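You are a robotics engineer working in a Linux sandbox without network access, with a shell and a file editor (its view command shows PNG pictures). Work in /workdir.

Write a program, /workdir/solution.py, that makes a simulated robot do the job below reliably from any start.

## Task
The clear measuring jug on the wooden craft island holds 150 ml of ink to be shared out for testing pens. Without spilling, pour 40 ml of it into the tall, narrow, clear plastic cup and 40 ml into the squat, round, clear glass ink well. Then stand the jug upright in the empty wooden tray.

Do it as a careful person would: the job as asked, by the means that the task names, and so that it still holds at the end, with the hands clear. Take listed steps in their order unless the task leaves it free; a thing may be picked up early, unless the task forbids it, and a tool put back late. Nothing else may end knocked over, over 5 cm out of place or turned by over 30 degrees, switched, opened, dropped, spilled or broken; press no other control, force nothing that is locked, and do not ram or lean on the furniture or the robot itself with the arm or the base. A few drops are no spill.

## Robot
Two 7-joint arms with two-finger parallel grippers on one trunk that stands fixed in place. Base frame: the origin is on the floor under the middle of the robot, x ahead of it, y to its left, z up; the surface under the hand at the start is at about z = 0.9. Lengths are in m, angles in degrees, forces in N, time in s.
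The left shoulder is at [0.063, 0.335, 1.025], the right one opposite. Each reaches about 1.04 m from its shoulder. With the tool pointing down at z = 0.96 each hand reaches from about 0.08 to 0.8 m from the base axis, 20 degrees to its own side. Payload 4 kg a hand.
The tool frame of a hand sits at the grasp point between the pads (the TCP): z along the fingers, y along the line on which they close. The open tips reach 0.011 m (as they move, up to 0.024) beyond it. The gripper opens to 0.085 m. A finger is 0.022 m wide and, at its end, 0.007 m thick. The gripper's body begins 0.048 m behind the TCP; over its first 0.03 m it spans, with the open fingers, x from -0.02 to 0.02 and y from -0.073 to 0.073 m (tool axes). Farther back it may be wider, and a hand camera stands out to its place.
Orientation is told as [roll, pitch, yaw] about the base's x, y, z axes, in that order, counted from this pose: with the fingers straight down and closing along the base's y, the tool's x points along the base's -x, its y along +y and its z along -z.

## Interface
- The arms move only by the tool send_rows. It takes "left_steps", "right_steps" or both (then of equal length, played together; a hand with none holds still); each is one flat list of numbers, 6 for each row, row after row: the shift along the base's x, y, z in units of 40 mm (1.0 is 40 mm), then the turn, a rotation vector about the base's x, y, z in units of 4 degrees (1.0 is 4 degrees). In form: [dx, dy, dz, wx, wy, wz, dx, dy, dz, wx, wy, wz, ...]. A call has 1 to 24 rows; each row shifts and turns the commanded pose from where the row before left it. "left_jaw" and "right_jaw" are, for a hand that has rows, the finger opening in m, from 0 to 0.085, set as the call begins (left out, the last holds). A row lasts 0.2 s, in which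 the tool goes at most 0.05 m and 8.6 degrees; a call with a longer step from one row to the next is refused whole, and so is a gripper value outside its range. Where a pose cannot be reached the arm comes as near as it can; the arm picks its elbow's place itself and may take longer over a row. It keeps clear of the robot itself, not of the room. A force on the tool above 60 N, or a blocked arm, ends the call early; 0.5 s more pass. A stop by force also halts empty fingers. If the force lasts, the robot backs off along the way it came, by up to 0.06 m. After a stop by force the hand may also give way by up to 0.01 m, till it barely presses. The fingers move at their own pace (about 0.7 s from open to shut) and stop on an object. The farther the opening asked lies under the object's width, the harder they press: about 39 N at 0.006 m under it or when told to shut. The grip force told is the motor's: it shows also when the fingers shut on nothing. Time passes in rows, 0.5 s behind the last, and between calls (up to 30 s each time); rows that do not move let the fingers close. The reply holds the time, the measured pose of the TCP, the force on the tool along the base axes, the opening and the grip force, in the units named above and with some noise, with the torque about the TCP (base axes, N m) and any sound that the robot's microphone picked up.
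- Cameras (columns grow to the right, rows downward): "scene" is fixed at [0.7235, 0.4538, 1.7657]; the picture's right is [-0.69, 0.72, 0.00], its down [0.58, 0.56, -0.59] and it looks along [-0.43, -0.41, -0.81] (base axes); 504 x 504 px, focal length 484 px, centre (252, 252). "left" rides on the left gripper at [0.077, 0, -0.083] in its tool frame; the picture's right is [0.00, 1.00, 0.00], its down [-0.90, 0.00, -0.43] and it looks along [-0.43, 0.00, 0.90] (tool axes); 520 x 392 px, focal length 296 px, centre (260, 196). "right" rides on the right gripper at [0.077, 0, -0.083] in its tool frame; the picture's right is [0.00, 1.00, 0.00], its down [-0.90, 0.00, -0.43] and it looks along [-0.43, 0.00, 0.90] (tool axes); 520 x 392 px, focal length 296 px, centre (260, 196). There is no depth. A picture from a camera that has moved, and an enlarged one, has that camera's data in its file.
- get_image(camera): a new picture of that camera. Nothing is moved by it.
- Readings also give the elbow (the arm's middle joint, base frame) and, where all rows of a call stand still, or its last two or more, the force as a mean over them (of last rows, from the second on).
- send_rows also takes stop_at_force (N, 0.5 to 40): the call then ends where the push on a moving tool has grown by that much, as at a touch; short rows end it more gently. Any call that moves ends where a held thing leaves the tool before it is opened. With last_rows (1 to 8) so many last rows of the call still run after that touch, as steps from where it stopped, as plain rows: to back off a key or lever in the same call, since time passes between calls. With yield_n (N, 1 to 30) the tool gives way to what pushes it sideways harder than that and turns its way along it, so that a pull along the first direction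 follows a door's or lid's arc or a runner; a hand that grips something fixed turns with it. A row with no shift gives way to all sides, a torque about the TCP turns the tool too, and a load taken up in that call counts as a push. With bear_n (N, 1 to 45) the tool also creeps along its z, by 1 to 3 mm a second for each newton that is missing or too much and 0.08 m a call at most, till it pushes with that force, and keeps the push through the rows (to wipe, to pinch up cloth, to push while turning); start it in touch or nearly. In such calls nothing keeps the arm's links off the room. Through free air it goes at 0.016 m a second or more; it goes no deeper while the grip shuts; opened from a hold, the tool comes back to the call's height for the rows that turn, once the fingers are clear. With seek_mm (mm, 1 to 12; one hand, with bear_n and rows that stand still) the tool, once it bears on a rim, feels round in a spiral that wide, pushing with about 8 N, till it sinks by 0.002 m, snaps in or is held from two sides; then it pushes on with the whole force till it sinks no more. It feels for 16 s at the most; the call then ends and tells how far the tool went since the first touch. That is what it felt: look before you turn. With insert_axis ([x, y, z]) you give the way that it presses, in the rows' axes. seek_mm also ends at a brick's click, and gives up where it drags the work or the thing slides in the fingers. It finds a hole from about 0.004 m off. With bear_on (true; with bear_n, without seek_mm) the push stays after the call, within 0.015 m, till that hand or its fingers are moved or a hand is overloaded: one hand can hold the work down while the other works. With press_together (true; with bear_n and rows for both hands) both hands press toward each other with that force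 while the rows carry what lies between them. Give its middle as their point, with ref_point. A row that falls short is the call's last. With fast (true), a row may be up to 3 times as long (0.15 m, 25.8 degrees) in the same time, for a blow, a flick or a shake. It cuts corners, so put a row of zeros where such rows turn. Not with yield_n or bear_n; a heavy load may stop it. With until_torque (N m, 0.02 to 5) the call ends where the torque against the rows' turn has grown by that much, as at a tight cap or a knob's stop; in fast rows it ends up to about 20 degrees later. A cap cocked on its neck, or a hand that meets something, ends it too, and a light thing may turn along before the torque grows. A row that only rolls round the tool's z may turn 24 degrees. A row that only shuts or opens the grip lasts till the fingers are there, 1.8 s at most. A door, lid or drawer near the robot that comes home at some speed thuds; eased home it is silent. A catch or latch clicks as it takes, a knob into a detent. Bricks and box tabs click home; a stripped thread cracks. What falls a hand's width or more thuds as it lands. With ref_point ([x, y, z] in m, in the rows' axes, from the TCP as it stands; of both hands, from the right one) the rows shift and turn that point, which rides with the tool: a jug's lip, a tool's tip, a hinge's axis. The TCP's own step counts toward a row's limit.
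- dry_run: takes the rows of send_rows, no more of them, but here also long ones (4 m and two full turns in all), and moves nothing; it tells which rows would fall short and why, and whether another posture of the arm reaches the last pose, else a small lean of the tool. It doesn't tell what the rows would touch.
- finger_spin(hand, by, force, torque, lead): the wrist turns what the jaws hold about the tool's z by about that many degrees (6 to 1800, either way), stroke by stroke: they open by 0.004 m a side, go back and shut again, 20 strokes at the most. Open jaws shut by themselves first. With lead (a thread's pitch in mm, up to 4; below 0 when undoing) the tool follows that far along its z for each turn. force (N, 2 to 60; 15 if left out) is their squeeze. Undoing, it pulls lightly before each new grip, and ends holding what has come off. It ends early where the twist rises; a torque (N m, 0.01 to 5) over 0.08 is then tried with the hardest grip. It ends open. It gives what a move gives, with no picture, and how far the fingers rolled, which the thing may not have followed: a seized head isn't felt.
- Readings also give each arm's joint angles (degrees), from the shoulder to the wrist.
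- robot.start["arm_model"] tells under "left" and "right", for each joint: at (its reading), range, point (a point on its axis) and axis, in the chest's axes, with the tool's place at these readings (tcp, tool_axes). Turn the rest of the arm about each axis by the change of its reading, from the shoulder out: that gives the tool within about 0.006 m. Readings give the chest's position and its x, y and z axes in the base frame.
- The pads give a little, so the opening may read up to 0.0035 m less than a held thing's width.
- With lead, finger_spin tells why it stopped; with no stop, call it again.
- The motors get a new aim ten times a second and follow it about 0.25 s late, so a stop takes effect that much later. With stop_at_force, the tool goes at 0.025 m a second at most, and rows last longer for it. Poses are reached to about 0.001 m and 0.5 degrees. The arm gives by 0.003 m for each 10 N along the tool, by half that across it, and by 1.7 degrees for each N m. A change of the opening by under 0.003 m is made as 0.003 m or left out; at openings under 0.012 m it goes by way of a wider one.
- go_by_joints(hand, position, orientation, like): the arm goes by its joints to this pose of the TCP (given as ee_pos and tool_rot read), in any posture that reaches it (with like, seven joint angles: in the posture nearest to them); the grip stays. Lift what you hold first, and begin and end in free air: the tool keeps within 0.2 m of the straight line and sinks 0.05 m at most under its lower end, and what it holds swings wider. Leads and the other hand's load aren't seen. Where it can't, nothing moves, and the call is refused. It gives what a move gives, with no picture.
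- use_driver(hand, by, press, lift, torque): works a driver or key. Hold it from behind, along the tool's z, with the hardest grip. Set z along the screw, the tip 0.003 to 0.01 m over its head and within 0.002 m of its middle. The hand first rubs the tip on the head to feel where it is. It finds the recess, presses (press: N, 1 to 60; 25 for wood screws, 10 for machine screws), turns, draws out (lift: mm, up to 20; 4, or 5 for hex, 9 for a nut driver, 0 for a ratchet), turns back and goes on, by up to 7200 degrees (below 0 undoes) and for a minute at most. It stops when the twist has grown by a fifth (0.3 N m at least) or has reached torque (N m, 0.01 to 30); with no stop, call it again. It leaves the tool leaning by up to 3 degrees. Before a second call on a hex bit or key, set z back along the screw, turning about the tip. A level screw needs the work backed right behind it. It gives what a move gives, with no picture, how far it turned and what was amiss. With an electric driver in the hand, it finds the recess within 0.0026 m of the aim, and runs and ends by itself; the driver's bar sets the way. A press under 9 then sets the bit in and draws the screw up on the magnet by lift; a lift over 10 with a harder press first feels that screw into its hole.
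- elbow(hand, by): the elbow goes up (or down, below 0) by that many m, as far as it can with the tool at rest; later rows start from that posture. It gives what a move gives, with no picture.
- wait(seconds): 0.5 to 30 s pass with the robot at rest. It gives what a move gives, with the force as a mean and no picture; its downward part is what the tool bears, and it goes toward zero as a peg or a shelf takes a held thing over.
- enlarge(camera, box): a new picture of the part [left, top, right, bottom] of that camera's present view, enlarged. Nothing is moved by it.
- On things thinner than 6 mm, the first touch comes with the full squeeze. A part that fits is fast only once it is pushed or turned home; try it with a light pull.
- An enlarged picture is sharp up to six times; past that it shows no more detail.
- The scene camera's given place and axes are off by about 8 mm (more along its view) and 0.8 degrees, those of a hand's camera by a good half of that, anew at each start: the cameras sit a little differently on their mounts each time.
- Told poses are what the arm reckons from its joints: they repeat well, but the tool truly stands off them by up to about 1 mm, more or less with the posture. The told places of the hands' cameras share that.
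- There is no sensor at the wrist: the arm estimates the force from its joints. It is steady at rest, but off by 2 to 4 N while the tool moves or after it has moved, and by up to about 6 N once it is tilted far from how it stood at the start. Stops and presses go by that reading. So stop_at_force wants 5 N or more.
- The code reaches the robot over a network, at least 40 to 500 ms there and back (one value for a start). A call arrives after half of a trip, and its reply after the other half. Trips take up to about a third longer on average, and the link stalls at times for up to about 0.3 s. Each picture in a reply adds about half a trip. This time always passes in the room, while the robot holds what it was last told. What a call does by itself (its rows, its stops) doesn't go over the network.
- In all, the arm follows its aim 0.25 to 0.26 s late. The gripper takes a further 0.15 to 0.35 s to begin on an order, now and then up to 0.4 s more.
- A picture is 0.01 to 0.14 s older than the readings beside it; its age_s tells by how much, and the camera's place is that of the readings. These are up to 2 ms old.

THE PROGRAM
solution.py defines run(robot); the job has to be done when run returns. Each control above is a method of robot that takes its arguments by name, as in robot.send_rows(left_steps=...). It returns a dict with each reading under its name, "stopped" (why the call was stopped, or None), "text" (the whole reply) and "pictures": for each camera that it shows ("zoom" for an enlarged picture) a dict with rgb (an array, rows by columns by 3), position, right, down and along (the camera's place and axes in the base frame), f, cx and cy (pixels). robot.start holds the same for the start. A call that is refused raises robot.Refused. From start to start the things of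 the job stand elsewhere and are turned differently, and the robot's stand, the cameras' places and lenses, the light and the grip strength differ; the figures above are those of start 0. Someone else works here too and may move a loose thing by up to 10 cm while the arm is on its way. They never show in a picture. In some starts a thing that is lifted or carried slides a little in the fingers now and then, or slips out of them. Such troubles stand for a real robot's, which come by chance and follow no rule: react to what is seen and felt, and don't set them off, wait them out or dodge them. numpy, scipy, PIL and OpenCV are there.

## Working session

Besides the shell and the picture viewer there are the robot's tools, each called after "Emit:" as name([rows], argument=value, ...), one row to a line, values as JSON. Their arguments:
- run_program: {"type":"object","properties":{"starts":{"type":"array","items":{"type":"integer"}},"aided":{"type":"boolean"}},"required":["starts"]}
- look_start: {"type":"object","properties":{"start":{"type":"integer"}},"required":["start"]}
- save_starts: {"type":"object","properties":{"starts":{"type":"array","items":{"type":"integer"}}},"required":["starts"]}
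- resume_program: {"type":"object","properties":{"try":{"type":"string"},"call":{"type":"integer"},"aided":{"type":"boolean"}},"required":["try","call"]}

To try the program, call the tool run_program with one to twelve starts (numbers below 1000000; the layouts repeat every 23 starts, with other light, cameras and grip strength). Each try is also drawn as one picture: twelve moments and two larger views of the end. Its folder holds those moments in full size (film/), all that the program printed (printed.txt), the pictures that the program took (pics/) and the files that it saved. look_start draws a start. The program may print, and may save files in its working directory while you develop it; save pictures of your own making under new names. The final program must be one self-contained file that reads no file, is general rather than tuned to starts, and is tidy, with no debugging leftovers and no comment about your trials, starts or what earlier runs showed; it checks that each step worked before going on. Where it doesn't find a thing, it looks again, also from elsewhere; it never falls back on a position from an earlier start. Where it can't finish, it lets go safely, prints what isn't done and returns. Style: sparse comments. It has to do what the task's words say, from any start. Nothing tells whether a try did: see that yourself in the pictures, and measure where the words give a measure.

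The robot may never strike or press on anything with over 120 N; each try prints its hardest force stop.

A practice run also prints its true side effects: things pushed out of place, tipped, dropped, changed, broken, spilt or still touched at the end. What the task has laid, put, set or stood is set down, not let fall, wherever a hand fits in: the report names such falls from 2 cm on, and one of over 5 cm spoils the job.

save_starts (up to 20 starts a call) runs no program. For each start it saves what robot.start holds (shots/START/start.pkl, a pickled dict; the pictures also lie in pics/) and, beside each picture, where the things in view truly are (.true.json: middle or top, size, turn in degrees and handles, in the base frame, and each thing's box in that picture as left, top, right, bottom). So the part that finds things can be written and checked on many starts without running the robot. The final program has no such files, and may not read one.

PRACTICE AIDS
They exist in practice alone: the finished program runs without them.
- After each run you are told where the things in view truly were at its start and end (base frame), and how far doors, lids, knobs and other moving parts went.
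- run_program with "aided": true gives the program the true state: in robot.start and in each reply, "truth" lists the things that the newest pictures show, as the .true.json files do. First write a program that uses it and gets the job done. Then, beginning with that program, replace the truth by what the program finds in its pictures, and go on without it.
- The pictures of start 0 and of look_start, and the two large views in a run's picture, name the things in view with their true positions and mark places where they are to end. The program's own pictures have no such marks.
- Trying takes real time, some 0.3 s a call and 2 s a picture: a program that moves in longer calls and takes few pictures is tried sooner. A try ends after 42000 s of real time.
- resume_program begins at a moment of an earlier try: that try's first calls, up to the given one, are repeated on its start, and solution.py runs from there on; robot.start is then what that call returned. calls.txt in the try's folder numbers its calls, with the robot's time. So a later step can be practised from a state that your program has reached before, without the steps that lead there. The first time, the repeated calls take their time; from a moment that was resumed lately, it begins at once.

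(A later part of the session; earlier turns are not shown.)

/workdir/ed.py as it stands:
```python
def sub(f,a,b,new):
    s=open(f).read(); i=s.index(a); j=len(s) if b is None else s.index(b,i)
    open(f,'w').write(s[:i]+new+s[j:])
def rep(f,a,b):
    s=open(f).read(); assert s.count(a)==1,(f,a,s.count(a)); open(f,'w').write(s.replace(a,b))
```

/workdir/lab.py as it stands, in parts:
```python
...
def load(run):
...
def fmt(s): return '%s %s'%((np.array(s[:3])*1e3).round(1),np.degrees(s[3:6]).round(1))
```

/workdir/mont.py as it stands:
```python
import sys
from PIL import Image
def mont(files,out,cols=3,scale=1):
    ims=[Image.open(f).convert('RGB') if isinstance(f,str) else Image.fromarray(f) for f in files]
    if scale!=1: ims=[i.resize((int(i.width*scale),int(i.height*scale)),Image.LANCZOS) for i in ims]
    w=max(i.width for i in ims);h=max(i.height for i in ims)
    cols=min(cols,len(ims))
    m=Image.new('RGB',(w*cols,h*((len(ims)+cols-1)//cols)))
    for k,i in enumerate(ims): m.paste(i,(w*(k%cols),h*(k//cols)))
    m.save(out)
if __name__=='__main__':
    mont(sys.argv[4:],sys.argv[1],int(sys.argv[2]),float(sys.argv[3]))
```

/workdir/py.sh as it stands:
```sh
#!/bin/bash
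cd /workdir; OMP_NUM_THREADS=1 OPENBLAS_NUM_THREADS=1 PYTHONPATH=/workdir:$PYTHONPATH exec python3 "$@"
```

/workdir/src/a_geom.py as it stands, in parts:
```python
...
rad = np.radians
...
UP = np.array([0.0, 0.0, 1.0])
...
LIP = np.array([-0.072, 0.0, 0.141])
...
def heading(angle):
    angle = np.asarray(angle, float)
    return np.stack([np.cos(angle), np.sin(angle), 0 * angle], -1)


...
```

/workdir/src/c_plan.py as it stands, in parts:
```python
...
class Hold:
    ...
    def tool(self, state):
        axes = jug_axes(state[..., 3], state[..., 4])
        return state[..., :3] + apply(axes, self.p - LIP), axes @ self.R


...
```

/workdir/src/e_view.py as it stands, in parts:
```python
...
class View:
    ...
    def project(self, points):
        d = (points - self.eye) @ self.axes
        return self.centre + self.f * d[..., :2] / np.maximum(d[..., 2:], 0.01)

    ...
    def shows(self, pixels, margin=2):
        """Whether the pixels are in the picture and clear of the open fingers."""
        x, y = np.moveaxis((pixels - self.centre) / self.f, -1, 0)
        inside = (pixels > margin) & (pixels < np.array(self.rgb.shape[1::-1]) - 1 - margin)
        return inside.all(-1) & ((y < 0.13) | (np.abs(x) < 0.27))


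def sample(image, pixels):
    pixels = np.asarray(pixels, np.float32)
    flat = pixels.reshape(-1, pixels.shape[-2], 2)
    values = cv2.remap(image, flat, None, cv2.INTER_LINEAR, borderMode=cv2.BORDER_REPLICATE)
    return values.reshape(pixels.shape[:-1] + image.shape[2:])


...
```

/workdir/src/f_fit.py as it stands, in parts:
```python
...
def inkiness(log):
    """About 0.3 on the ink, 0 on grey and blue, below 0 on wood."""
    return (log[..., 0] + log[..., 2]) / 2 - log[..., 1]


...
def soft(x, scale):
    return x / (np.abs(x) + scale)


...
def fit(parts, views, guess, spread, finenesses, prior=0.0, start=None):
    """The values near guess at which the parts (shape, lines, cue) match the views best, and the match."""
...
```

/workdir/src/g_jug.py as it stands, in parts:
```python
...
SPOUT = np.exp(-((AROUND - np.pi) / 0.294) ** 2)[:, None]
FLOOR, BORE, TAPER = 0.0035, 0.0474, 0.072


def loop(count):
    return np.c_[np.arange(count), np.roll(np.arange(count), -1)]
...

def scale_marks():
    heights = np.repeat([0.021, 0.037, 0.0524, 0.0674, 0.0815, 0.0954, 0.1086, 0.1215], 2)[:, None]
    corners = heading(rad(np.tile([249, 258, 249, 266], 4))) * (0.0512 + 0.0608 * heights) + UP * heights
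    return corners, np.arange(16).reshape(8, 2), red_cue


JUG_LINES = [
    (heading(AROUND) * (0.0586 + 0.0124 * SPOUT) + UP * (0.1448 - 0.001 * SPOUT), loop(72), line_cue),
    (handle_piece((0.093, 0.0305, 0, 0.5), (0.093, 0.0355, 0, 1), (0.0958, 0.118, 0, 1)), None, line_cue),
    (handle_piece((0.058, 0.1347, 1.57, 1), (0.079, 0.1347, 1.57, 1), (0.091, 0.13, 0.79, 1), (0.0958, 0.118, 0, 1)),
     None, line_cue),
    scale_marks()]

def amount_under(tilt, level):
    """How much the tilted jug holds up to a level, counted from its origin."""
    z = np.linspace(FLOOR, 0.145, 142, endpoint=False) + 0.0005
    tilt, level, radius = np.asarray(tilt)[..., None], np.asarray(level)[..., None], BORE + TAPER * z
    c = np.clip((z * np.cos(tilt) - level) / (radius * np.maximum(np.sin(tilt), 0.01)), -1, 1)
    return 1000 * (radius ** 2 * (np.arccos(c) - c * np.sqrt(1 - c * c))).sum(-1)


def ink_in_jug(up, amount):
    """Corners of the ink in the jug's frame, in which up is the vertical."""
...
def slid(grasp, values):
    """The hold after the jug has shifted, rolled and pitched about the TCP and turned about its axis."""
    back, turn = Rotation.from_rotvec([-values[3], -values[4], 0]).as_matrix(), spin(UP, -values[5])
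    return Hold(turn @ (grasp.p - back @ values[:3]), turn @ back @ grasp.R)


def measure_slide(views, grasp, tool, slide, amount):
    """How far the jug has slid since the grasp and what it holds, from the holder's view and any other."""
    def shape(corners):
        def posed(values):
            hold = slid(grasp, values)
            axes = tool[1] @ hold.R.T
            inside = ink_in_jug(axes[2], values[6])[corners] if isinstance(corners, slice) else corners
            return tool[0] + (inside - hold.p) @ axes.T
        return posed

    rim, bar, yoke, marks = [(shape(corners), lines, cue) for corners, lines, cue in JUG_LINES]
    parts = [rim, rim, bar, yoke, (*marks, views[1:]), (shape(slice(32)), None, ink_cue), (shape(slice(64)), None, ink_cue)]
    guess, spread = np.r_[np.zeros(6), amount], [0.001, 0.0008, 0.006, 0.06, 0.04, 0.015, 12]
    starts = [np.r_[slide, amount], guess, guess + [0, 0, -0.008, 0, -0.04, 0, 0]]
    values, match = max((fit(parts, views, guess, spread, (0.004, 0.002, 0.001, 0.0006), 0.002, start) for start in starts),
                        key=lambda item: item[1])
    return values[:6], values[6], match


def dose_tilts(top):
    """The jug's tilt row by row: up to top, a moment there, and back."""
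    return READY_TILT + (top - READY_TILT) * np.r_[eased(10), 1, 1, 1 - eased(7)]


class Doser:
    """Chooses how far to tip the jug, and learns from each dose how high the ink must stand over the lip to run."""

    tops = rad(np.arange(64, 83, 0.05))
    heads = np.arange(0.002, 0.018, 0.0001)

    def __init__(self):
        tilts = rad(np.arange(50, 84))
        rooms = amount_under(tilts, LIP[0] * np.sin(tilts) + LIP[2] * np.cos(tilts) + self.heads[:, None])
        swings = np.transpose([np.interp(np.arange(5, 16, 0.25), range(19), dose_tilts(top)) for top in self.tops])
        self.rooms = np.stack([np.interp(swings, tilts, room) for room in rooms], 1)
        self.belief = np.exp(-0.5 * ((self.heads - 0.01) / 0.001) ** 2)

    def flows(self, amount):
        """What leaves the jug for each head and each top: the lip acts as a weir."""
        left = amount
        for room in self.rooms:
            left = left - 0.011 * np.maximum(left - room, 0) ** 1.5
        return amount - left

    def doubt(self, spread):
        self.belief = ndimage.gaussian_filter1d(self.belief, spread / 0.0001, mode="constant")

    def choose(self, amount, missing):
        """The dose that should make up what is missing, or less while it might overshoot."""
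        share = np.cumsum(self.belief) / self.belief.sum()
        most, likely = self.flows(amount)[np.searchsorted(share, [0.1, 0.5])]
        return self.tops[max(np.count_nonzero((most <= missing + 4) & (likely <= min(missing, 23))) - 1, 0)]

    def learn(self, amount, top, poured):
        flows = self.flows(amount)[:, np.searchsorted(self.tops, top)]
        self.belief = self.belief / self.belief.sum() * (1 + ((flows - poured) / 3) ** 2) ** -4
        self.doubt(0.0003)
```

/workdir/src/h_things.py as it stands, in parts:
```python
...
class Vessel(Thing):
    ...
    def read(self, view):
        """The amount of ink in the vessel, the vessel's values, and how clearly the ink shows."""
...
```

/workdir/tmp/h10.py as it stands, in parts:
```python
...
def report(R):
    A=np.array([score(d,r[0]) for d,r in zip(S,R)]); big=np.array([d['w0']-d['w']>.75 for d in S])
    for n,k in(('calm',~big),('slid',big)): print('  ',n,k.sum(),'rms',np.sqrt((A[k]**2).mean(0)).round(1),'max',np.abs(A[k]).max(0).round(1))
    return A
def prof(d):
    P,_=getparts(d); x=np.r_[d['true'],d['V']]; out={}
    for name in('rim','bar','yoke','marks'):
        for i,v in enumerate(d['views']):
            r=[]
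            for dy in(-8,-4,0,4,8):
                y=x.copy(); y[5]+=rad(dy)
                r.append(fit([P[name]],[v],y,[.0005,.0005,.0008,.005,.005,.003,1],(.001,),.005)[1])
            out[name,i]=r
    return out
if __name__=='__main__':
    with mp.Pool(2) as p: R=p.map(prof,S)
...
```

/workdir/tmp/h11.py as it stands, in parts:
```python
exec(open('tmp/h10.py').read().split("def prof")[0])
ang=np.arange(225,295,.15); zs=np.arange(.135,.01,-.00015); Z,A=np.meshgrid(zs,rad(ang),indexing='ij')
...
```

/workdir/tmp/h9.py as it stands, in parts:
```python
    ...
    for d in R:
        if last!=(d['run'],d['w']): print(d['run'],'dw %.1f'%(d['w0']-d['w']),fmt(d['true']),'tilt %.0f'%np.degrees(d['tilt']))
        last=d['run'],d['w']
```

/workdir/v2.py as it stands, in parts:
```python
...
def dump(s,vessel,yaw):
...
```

View /workdir/tmp/m.png

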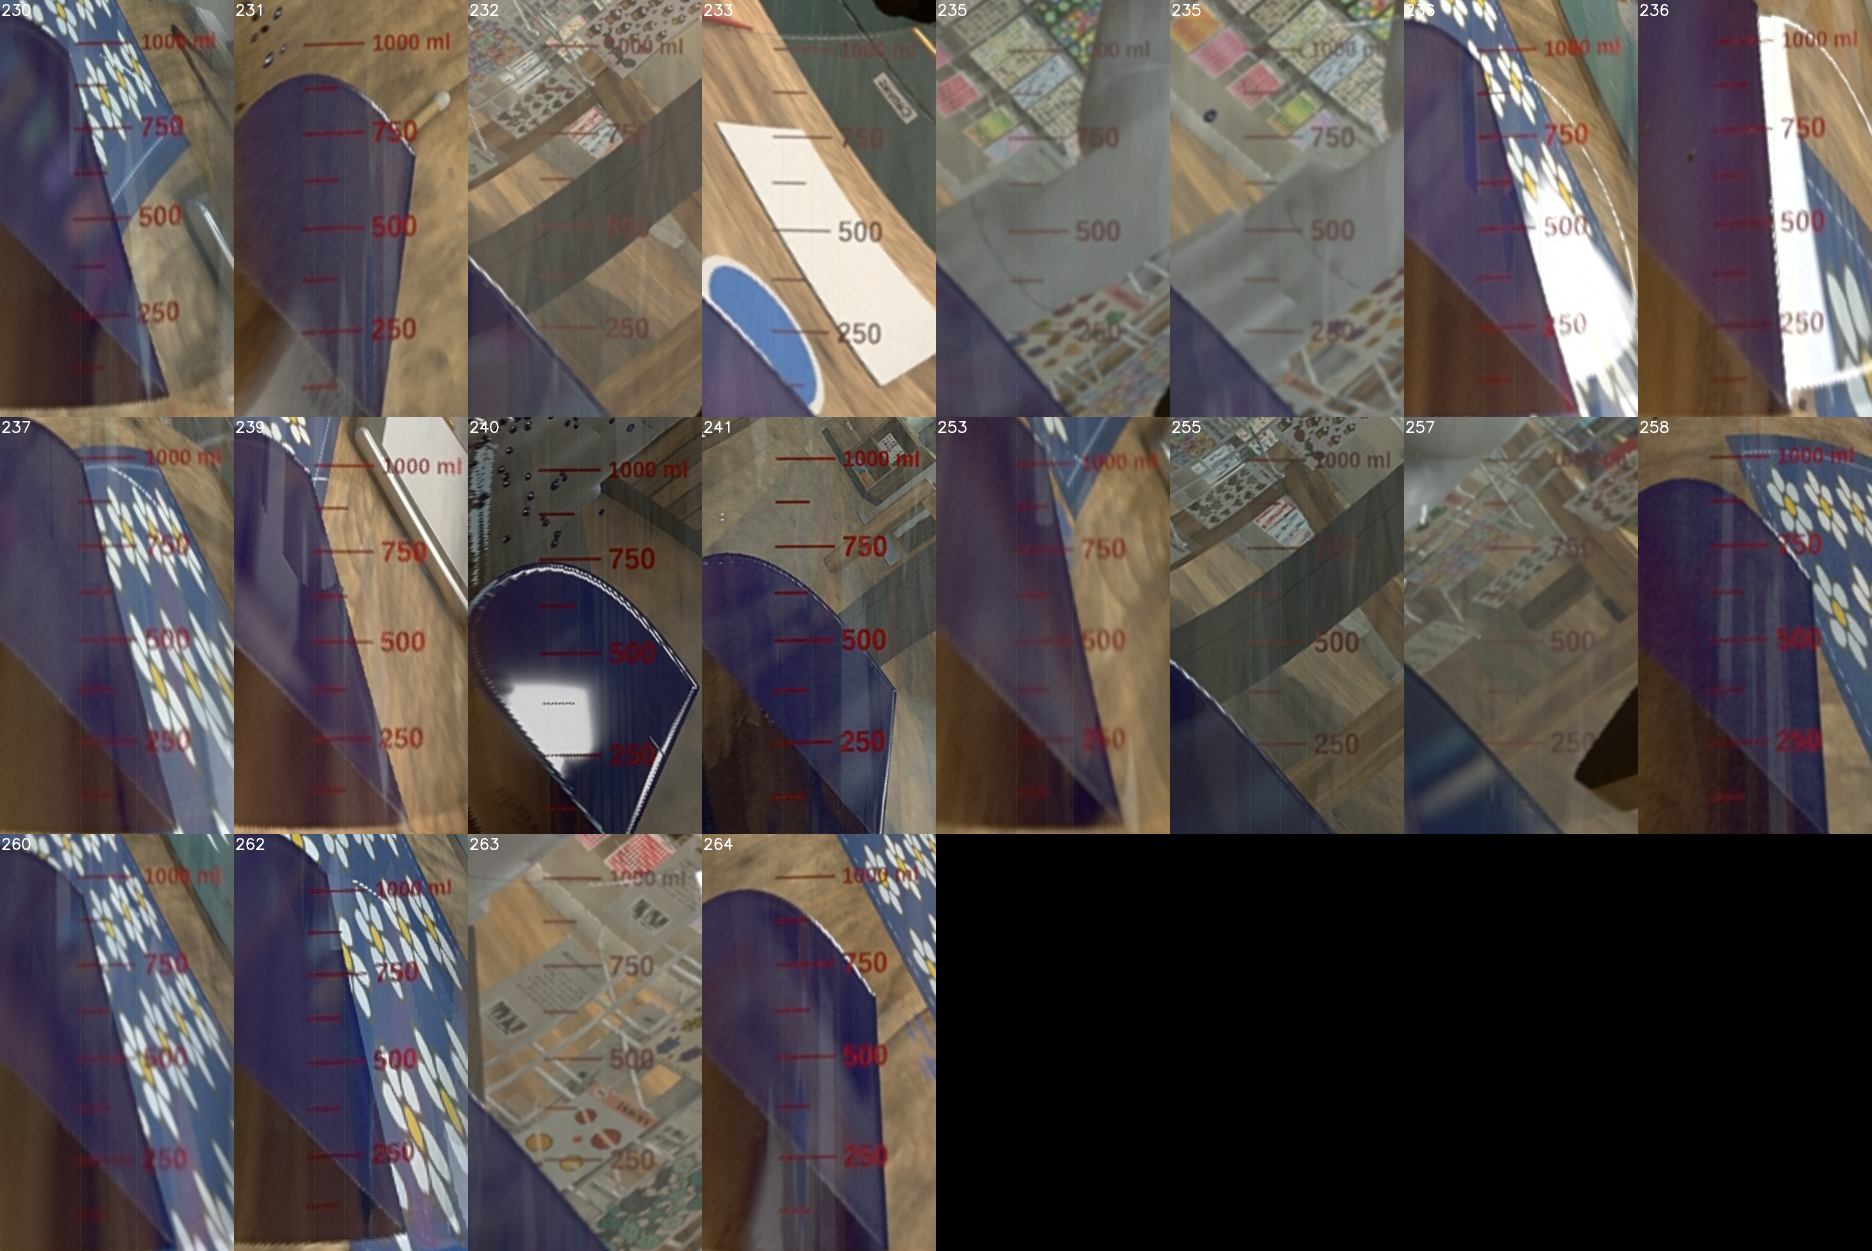

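```bash
cd /workdir && sed -i 's/np.tile(\[249, 258, 249, 266\], 4)/np.tile([246.5, 256.5, 246.5, 264], 4)/' src/g_jug.py && cat > tmp/h12.py <<'E'
exec(open('tmp/h10.py').read().split("def prof")[0])
MARKS=np.array([0.021, 0.037, 0.0524, 0.0674, 0.0815, 0.0954, 0.1086, 0.1215])
def base(d):
    s,a,m=measure_slide(d['views'],d['g'],d['tool'],np.zeros(6),d['V']); return s,a,m
def twist(d,s,k=.3,sc=.03,sig=2,out=5,view=1):
    v=d['views'][view]; h=slid(d['g'],[*s[:5],0]); ax=d['tool'][1]@h.R.T
    ang=np.arange(224,287,.5); z=(MARKS[:,None,None]+np.arange(-14,15)*.0002)[...,None]
    W=heading(rad(ang))[:,None]*(0.0512+0.0608*z)+UP*z
    px=v.project(d['tool'][0]+(W-h.p)@ax.T); L=sample(v.log,px)
    red=inkiness(L)-k*L[...,1]
    r=soft(-ndimage.gaussian_filter1d(ndimage.gaussian_filter1d(red,1,axis=1),sig,axis=2,order=2)*sig**2,sc)*v.shows(px)
    ys=np.arange(-15,15.1,.5); a=ang[None,None,:]-ys[:,None,None]; end=np.tile([256.5,264],4)[None,:,None]
    on=(a>246.5)&(a<end); off=(a>246.5-out)&(a<end+np.tile([out,2],4)[None,:,None])&~on
    T=on/on.sum((1,2),keepdims=True)-off/off.sum((1,2),keepdims=True)
    sco=np.einsum('yma,maz->ymz',T,r)[...,4:-4]
    sco=ndimage.maximum_filter1d(sco,3,axis=2).sum(1).max(1)
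    return ys[sco.argmax()],sco.max(),sco
if __name__=='__main__':
    if not os.path.exists('tmp/base.pkl'):
        with mp.Pool(2) as p: pickle.dump(p.map(base,S),open('tmp/base.pkl','wb'))
    R=pickle.load(open('tmp/base.pkl','rb')); report(R)
    for k in(0,.15,.4,1):
      for sc in(.02,.06):
        for sig in (2,3):
          for out in(5,9):
            A=np.array([(*twist(d,r[0],k,sc,sig,out)[:2],np.degrees(d['true'][5])) for d,r in zip(S,R) if len(d['views'])>1]); e=A[:,0]-A[:,2]
            print(k,sc,sig,out,'med %.1f mad %.2f n>2.5: %d n>4: %d of %d'%(np.median(e),np.median(abs(e-np.median(e))),(abs(e)>2.5).sum(),(abs(e)>4).sum(),len(e)),'bad scores',A[abs(e)>3,1].round(2),'q10 %.2f'%np.percentile(A[:,1],10))
E
./py.sh tmp/h12.py
```

```text
   calm 31 rms [1.1 1.5 1.5 0.7 0.7 1. ] max [2.4 3.9 3.1 1.9 1.8 2.7]
   slid 21 rms [1.3 6.7 2.  0.6 0.8 5.4] max [ 2.6 14.9  4.6  1.4  1.7 13.7]
0 0.02 2 5 med 1.4 mad 0.68 n>2.5: 5 n>4: 1 of 51 bad scores [0.13] q10 0.19
0 0.02 2 9 med 1.1 mad 0.55 n>2.5: 3 n>4: 0 of 51 bad scores [] q10 0.19
0 0.02 3 5 med 1.3 mad 0.67 n>2.5: 5 n>4: 1 of 51 bad scores [0.18] q10 0.24
0 0.02 3 9 med 1.1 mad 0.61 n>2.5: 3 n>4: 1 of 51 bad scores [0.19] q10 0.25
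0 0.06 2 5 med 1.1 mad 0.61 n>2.5: 4 n>4: 1 of 51 bad scores [0.11 0.05] q10 0.08
0 0.06 2 9 med 1.0 mad 0.59 n>2.5: 5 n>4: 0 of 51 bad scores [] q10 0.08
0 0.06 3 5 med 1.1 mad 0.60 n>2.5: 4 n>4: 1 of 51 bad scores [0.08] q10 0.12
0 0.06 3 9 med 1.1 mad 0.61 n>2.5: 4 n>4: 1 of 51 bad scores [0.08] q10 0.12
0.15 0.02 2 5 med 1.4 mad 0.61 n>2.5: 5 n>4: 1 of 51 bad scores [0.2  0.66] q10 0.34
0.15 0.02 2 9 med 1.3 mad 0.63 n>2.5: 4 n>4: 1 of 51 bad scores [0.2  0.33] q10 0.36
0.15 0.02 3 5 med 1.3 mad 0.65 n>2.5: 4 n>4: 1 of 51 bad scores [0.26 0.64] q10 0.42
0.15 0.02 3 9 med 1.3 mad 0.63 n>2.5: 4 n>4: 1 of 51 bad scores [0.28 0.38] q10 0.44
0.15 0.06 2 5 med 1.4 mad 0.62 n>2.5: 3 n>4: 1 of 51 bad scores [0.08] q10 0.17
0.15 0.06 2 9 med 1.2 mad 0.71 n>2.5: 4 n>4: 1 of 51 bad scores [0.09] q10 0.17
0.15 0.06 3 5 med 1.2 mad 0.65 n>2.5: 3 n>4: 1 of 51 bad scores [0.11] q10 0.22
0.15 0.06 3 9 med 1.2 mad 0.71 n>2.5: 5 n>4: 1 of 51 bad scores [0.13 0.21] q10 0.22
0.4 0.02 2 5 med 1.4 mad 0.68 n>2.5: 6 n>4: 1 of 51 bad scores [0.3  0.76] q10 0.48
0.4 0.02 2 9 med 1.3 mad 0.64 n>2.5: 5 n>4: 1 of 51 bad scores [0.3  0.46] q10 0.50
0.4 0.02 3 5 med 1.4 mad 0.53 n>2.5: 6 n>4: 1 of 51 bad scores [0.36 0.73] q10 0.54
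0.4 0.02 3 9 med 1.3 mad 0.59 n>2.5: 4 n>4: 1 of 51 bad scores [0.39 0.5 ] q10 0.57
0.4 0.06 2 5 med 1.4 mad 0.55 n>2.5: 6 n>4: 1 of 51 bad scores [0.14] q10 0.26
0.4 0.06 2 9 med 1.2 mad 0.71 n>2.5: 5 n>4: 1 of 51 bad scores [0.14] q10 0.28
0.4 0.06 3 5 med 1.4 mad 0.51 n>2.5: 5 n>4: 1 of 51 bad scores [0.18] q10 0.33
0.4 0.06 3 9 med 1.2 mad 0.71 n>2.5: 4 n>4: 1 of 51 bad scores [0.2  0.34] q10 0.34
1 0.02 2 5 med 1.6 mad 0.71 n>2.5: 7 n>4: 1 of 51 bad scores [0.43 0.9  0.71] q10 0.58
1 0.02 2 9 med 1.3 mad 0.78 n>2.5: 6 n>4: 1 of 51 bad scores [0.43 0.55 0.76] q10 0.65
1 0.02 3 5 med 1.4 mad 0.60 n>2.5: 7 n>4: 1 of 51 bad scores [0.48 0.8  0.73] q10 0.64
1 0.02 3 9 med 1.2 mad 0.61 n>2.5: 6 n>4: 1 of 51 bad scores [0.51 0.59 0.8 ] q10 0.69
1 0.06 2 5 med 1.5 mad 0.60 n>2.5: 6 n>4: 1 of 51 bad scores [0.24] q10 0.39
1 0.06 2 9 med 1.3 mad 0.74 n>2.5: 6 n>4: 1 of 51 bad scores [0.24] q10 0.42
1 0.06 3 5 med 1.4 mad 0.52 n>2.5: 5 n>4: 1 of 51 bad scores [0.28] q10 0.45
1 0.06 3 9 med 1.3 mad 0.65 n>2.5: 5 n>4: 1 of 51 bad scores [0.3  0.47] q10 0.48
```

```bash
cd /workdir && python3 - <<'E'
from ed import *
f='src/g_jug.py'
sub(f,'def scale_marks():','JUG_LINES = [','''def on_wall(degrees, z):
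    return heading(rad(degrees)) * (0.0512 + 0.0608 * z)[..., None] + UP * z[..., None]


''')
rep(f,"FLOOR, BORE, TAPER = 0.0035, 0.0474, 0.072\n","""FLOOR, BORE, TAPER = 0.0035, 0.0474, 0.072
MARK_HEIGHTS = np.array([0.021, 0.037, 0.0524, 0.0674, 0.0815, 0.0954, 0.1086, 0.1215])
MARK_SPANS = np.tile([[247.5, 257.5], [247.5, 265]], (4, 1))  # degrees from the handle
""")
rep(f,"    scale_marks()]","    (on_wall(MARK_SPANS, MARK_HEIGHTS[:, None]).reshape(-1, 3), np.arange(16).reshape(8, 2), red_cue)]")
sub(f,'def measure_slide(','def dose_tilts','''def measure_twist(view, grasp, tool, slide):
    """The jug's turn about its own axis, from where the marks of its scale begin and end."""
    hold, angles, twists = slid(grasp, np.r_[slide[:5], 0]), np.arange(224, 288, 0.5), np.arange(-15, 15.1, 0.5)
    wall = on_wall(angles[:, None], MARK_HEIGHTS[:, None, None] + np.arange(-14, 15) * 0.0002)
    pixels = view.project(tool[0] + (wall - hold.p) @ hold.R @ tool[1].T)
    log = sample(view.log, pixels)
    ridge = soft(-ndimage.gaussian_filter(inkiness(log) - 0.1 * log[..., 1], (0, 1, 2), (0, 0, 2)), 0.007)
    along, (first, last) = angles - twists[:, None, None], MARK_SPANS.T[..., None]
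    on = (along > first) & (along < last)
    off = (along > first - 9) & (along < 267) & ~on
    scores = np.einsum("tma,maz->tmz", on / on[30].sum() - off / off[30].sum(), ridge * view.shows(pixels))
    scores = ndimage.maximum_filter1d(scores[..., 4:-4], 3).sum(1).max(1)
    return rad(twists[scores.argmax()]) if scores.max() > 0.15 else slide[5]


def measure_slide(views, grasp, tool, slide, amount):
    """How far the jug has slid since the grasp, from the holder's view and any other, and the match."""
    def shape(corners):
        def posed(values):
            hold = slid(grasp, values)
            axes = tool[1] @ hold.R.T
            inside = ink_in_jug(axes[2], values[6])[corners] if isinstance(corners, slice) else corners
            return tool[0] + (inside - hold.p) @ axes.T
        return posed

    rim, bar, yoke, marks = [(shape(corners), lines, cue) for corners, lines, cue in JUG_LINES]
    parts = [rim, rim, bar, yoke, (*marks, views[1:]), (shape(slice(32)), None, ink_cue), (shape(slice(64)), None, ink_cue)]
    guess, spread = np.r_[np.zeros(5), slide[5], amount], np.array([0.001, 0.0008, 0.007, 0.04, 0.04, 0.015, 8])
    starts = [np.r_[slide, amount]] + [guess + [0, 0, z, 0, -0.04, 0, 0] for z in (-0.003, -0.015)]
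    values = max((fit(parts, views, guess, spread, (0.004, 0.002, 0.001), 0.002, start) for start in starts),
                 key=lambda item: item[1])[0]
    for view in views[1:]:
        values[5] = measure_twist(view, grasp, tool, values)
    values, match = fit(parts, views, values, spread * 0.3, (0.001, 0.0006), 0.001)
    return values[:6], match


''')
E
cat > tmp/h13.py <<'E'
exec(open('tmp/h10.py').read().split("def prof")[0])
def base(d):
    t=time.process_time(); r=measure_slide(d['views'],d['g'],d['tool'],np.zeros(6),d['V']); return (*r,time.process_time()-t)
def solo(d): return measure_slide(d['views'][:1],d['g'],d['tool'],np.zeros(6),d['V'])
if __name__=='__main__':
    with mp.Pool(2) as p: R=p.map(base,S); R1=p.map(solo,S)
    A=report(R); report(R1); print('time',np.mean([r[2] for r in R]),'min match',min(r[1] for r in R),min(r[1] for r in R1),'mean',A.mean(0))
    for d,r,a in zip(S,R,A):
        if np.abs(a[:3]).max()>3.3 or abs(a[4])>1.3: print(d['run'],'tilt %.0f'%np.degrees(d['tilt']),fmt(d['true']),'|',fmt(r[0]),'m%.2f'%r[1],a[:3].round(1))
E
./py.sh tmp/h13.py
```

```text
   calm 31 rms [1.  1.7 1.5 0.7 0.7 0.8] max [2.4 4.6 3.2 1.9 1.9 2.6]
   slid 21 rms [1.5 2.  2.5 0.6 1.  1.6] max [3.7 6.7 8.7 1.3 2.7 6. ]
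   calm 31 rms [1.4 1.4 3.8 0.8 0.9 1. ] max [ 3.   2.9 12.5  1.7  2.1  1.9]
   slid 21 rms [1.9 6.8 4.7 0.7 0.9 5.2] max [ 3.7 15.6  8.8  1.8  2.7 13.4]
time 1.8515748042884614 min match 0.12137338640212385 0.10953911394438895 mean [-0.229 -0.817  0.599  0.085  0.082  0.335]
234 tilt 0 [-0.7 -0.1 -5.1] [-0.5 -4.5 -5.1] | [ 1.3  0.4 -6.3] [-0.5 -2.4  0.9] m0.12 [ 3.1 -6.7  4. ]
237 tilt 50 [ 1.1  0.  -1.4] [ 0.6 -0.8  0.6] | [ 0.  -1.4  1.1] [ 0.5 -0.7  3.2] m0.16 [-1.  -4.6  2.7]
238 tilt 0 [-0.6 -0.  -0.4] [ 0.4 -1.6 -0.4] | [ 0.1 -0.3 -1.8] [-0.2  0.1 -0.5] m0.20 [1.4 0.1 2.9]
239 tilt 50 [ 0.9 -0.1 -1.9] [-1.3 -0.6  1.5] | [ 0.6 -2.7  1. ] [ 0.2 -0.4  2.4] m0.18 [-0.3 -4.3  3.2]
240 tilt 50 [-0.3 -0.1 -5.7] [-0.9 -2.8 -1.7] | [-0.2 -0.4 -7.8] [-1.7 -3.5 -2.5] m0.14 [-0.3  1.  -4.1]
240 tilt 50 [-0.7 -0.  -5.6] [-0.7 -2.8 -2.2] | [-0.1 -1.6 -6.4] [-0.8 -3.6 -0.5] m0.13 [ 0.3 -3.6 -2.9]
240 tilt 0 [-0.1 -0.1 -5.9] [-0.8 -2.6 -2.5] | [ 2.3  0.1 -4. ] [-1.4  0.1 -0.3] m0.15 [ 3.7 -2.3  8.7]
254 tilt 50 [ 0.7 -0.  -0.4] [-0.3 -0.9  0.8] | [-0.7 -1.4  1.6] [-0.9 -2.8  0.3] m0.14 [-2.  -0.6 -2.9]
258 tilt 50 [  0.1   0.  -16.5] [ 0.2 -4.2 -2.8] | [ -2.3  -0.  -14. ] [-0.5 -5.5 -1.5] m0.20 [-2.7 -1.5 -0.9]
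```

```bash
cd /workdir && python3 - <<'E'
from ed import *
f='src/g_jug.py'
rep(f,"        values[5] = measure_twist(view, grasp, tool, values)\n","        twist = measure_twist(view, grasp, tool, values)\n        values[5] = twist ** 3 / (twist ** 2 + 0.001)  # a small twist is mostly noise\n")
rep(f,"self.belief = np.exp(-0.5 * ((self.heads - 0.01) / 0.001) ** 2)","self.belief = np.exp(-0.5 * ((self.heads - 0.0083) / 0.0007) ** 2)")
rep(f,"left = left - 0.011 * np.maximum(left - room, 0) ** 1.5","left = left - 0.0004 * np.maximum(left - room, 0) ** 2")
sub(f,'    def choose(self','    def learn(','''    def choose(self, amount, missing):
        """The top tilt for the next dose; the last dose is kept small, as small ones come out truer."""
        share = np.cumsum(self.belief) / self.belief.sum()
        most, likely = self.flows(amount)[np.searchsorted(share, [0.1, 0.5])]
        wanted = missing if missing < 15 else min(missing - 9, 19)
        return self.tops[max(np.count_nonzero((most <= missing + 3) & (likely <= wanted)) - 1, 0)]

''')
rep(f,"((flows - poured) / 3) ** 2) ** -4\n        self.doubt(0.0003)","((flows - poured) / 2) ** 2) ** -3\n        self.doubt(0.0002)")
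rep(f,"heads = np.arange(0.002, 0.018, 0.0001)","heads = np.arange(0.002, 0.015, 0.0001)")
E
cat > tmp/h14.py <<'E'
from lab import *
rows=pickle.load(open('tmp/rows.pkl','rb')); last=None; E=[]
import importlib.util
src=open('tmp/h5.py').read(); T=np.arange(5,16,.25)
def flow(V,top,head,c):
    t=np.interp(T,range(19),dose_tilts(rad(top))); left=V
    for room in amount_under(t,LIP[0]*np.sin(t)+LIP[2]*np.cos(t)+head): left=left-c*max(left-room,0)**2
    return V-left
for c in (.00035,.0004,.00045,.0005):
  E=[];last=None
  for n,name,V,top,p in rows:
    if last is None or last[0]!=n: d=Doser(); k=0; d.flows=(lambda a,d=d: a-__import__('functools').reduce(lambda l,r:l-c*np.maximum(l-r,0)**2,d.rooms,a))
    elif last[1]!=name: d.doubt(.0004); k=0
    last=n,name; sh=np.cumsum(d.belief)/d.belief.sum(); f=d.flows(V)[np.searchsorted(sh,.5),np.searchsorted(d.tops,rad(top))]
    E.append((k,name=='cup',f,p-f)); d.learn(V,rad(top),p); k+=1
  E=np.array(E)
  print(c,[('%s%d'%('wc'[cup],k),'%.1f/%.1f'%(np.median(e),1.48*np.median(abs(e-np.median(e))))) for cup in(1,0) for k in(0,1,2) for e in [E[(E[:,0]==k)&(E[:,1]==cup),3]]])
d=Doser(); V=150
for v in (0,1):
    a=0
    while a<38:
        top=d.choose(V,40-a); p=flow(V,np.degrees(top),.0083,.0004); d.learn(V,top,p); V-=p; a+=p; print('%.2f %.1f %.1f'%(np.degrees(top),p,a))
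    d.doubt(.0004)
E
./py.sh tmp/h14.py; ls shots | head -30; python3 -c "
import json,glob
f=sorted(glob.glob('/workdir/shots/*/pics/*scene*.true.json'))[0]; d=json.load(open(f)); print(f); print([(t['name'],t.get('size')) for t in (d if isinstance(d,list) else d['things'])])"
```

```text
0.00035 [('c0', '2.7/3.3'), ('c1', '-0.5/0.9'), ('c2', '0.0/1.8'), ('w0', '0.3/1.5'), ('w1', '-0.7/1.5'), ('w2', '-1.3/1.0')]
0.0004 [('c0', '1.4/3.6'), ('c1', '-1.0/1.1'), ('c2', '0.2/1.8'), ('w0', '-0.3/1.4'), ('w1', '-1.0/1.9'), ('w2', '-1.2/1.0')]
0.00045 [('c0', '0.2/3.6'), ('c1', '-1.3/1.3'), ('c2', '0.2/1.6'), ('w0', '-0.6/1.8'), ('w1', '-1.3/2.2'), ('w2', '-1.0/1.1')]
0.0005 [('c0', '-0.9/2.9'), ('c1', '-1.7/1.6'), ('c2', '0.5/1.4'), ('w0', '-1.1/1.6'), ('w1', '-1.5/2.3'), ('w2', '-0.7/0.8')]
72.25 19.0 19.0
72.65 11.9 30.9
73.05 8.9 39.8
75.50 18.8 18.8
76.05 12.0 30.8
76.60 9.1 39.9
0
1
10
11
12
13
14
15
16
17
18
19
2
20
21
22
3
4
5
6
7
8
9
/workdir/shots/0/pics/000_scene.true.json
[('measuring jug', [0.173, 0.12, 0.145]), ('pen cup', [0.04, 0.04, 0.085]), ('ink well', [0.06, 0.058, 0.045]), ('finished work tray', [0.26, 0.2, 0.035]), ('paste pump', None), ('paste dispenser', [0.076, 0.076, 0.112]), ('swatch card', [0.06, 0.1, 0.002]), ('ink swab', [0.147, 0.006, 0.008]), ('paste pot', [0.07, 0.068, 0.045])]
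```

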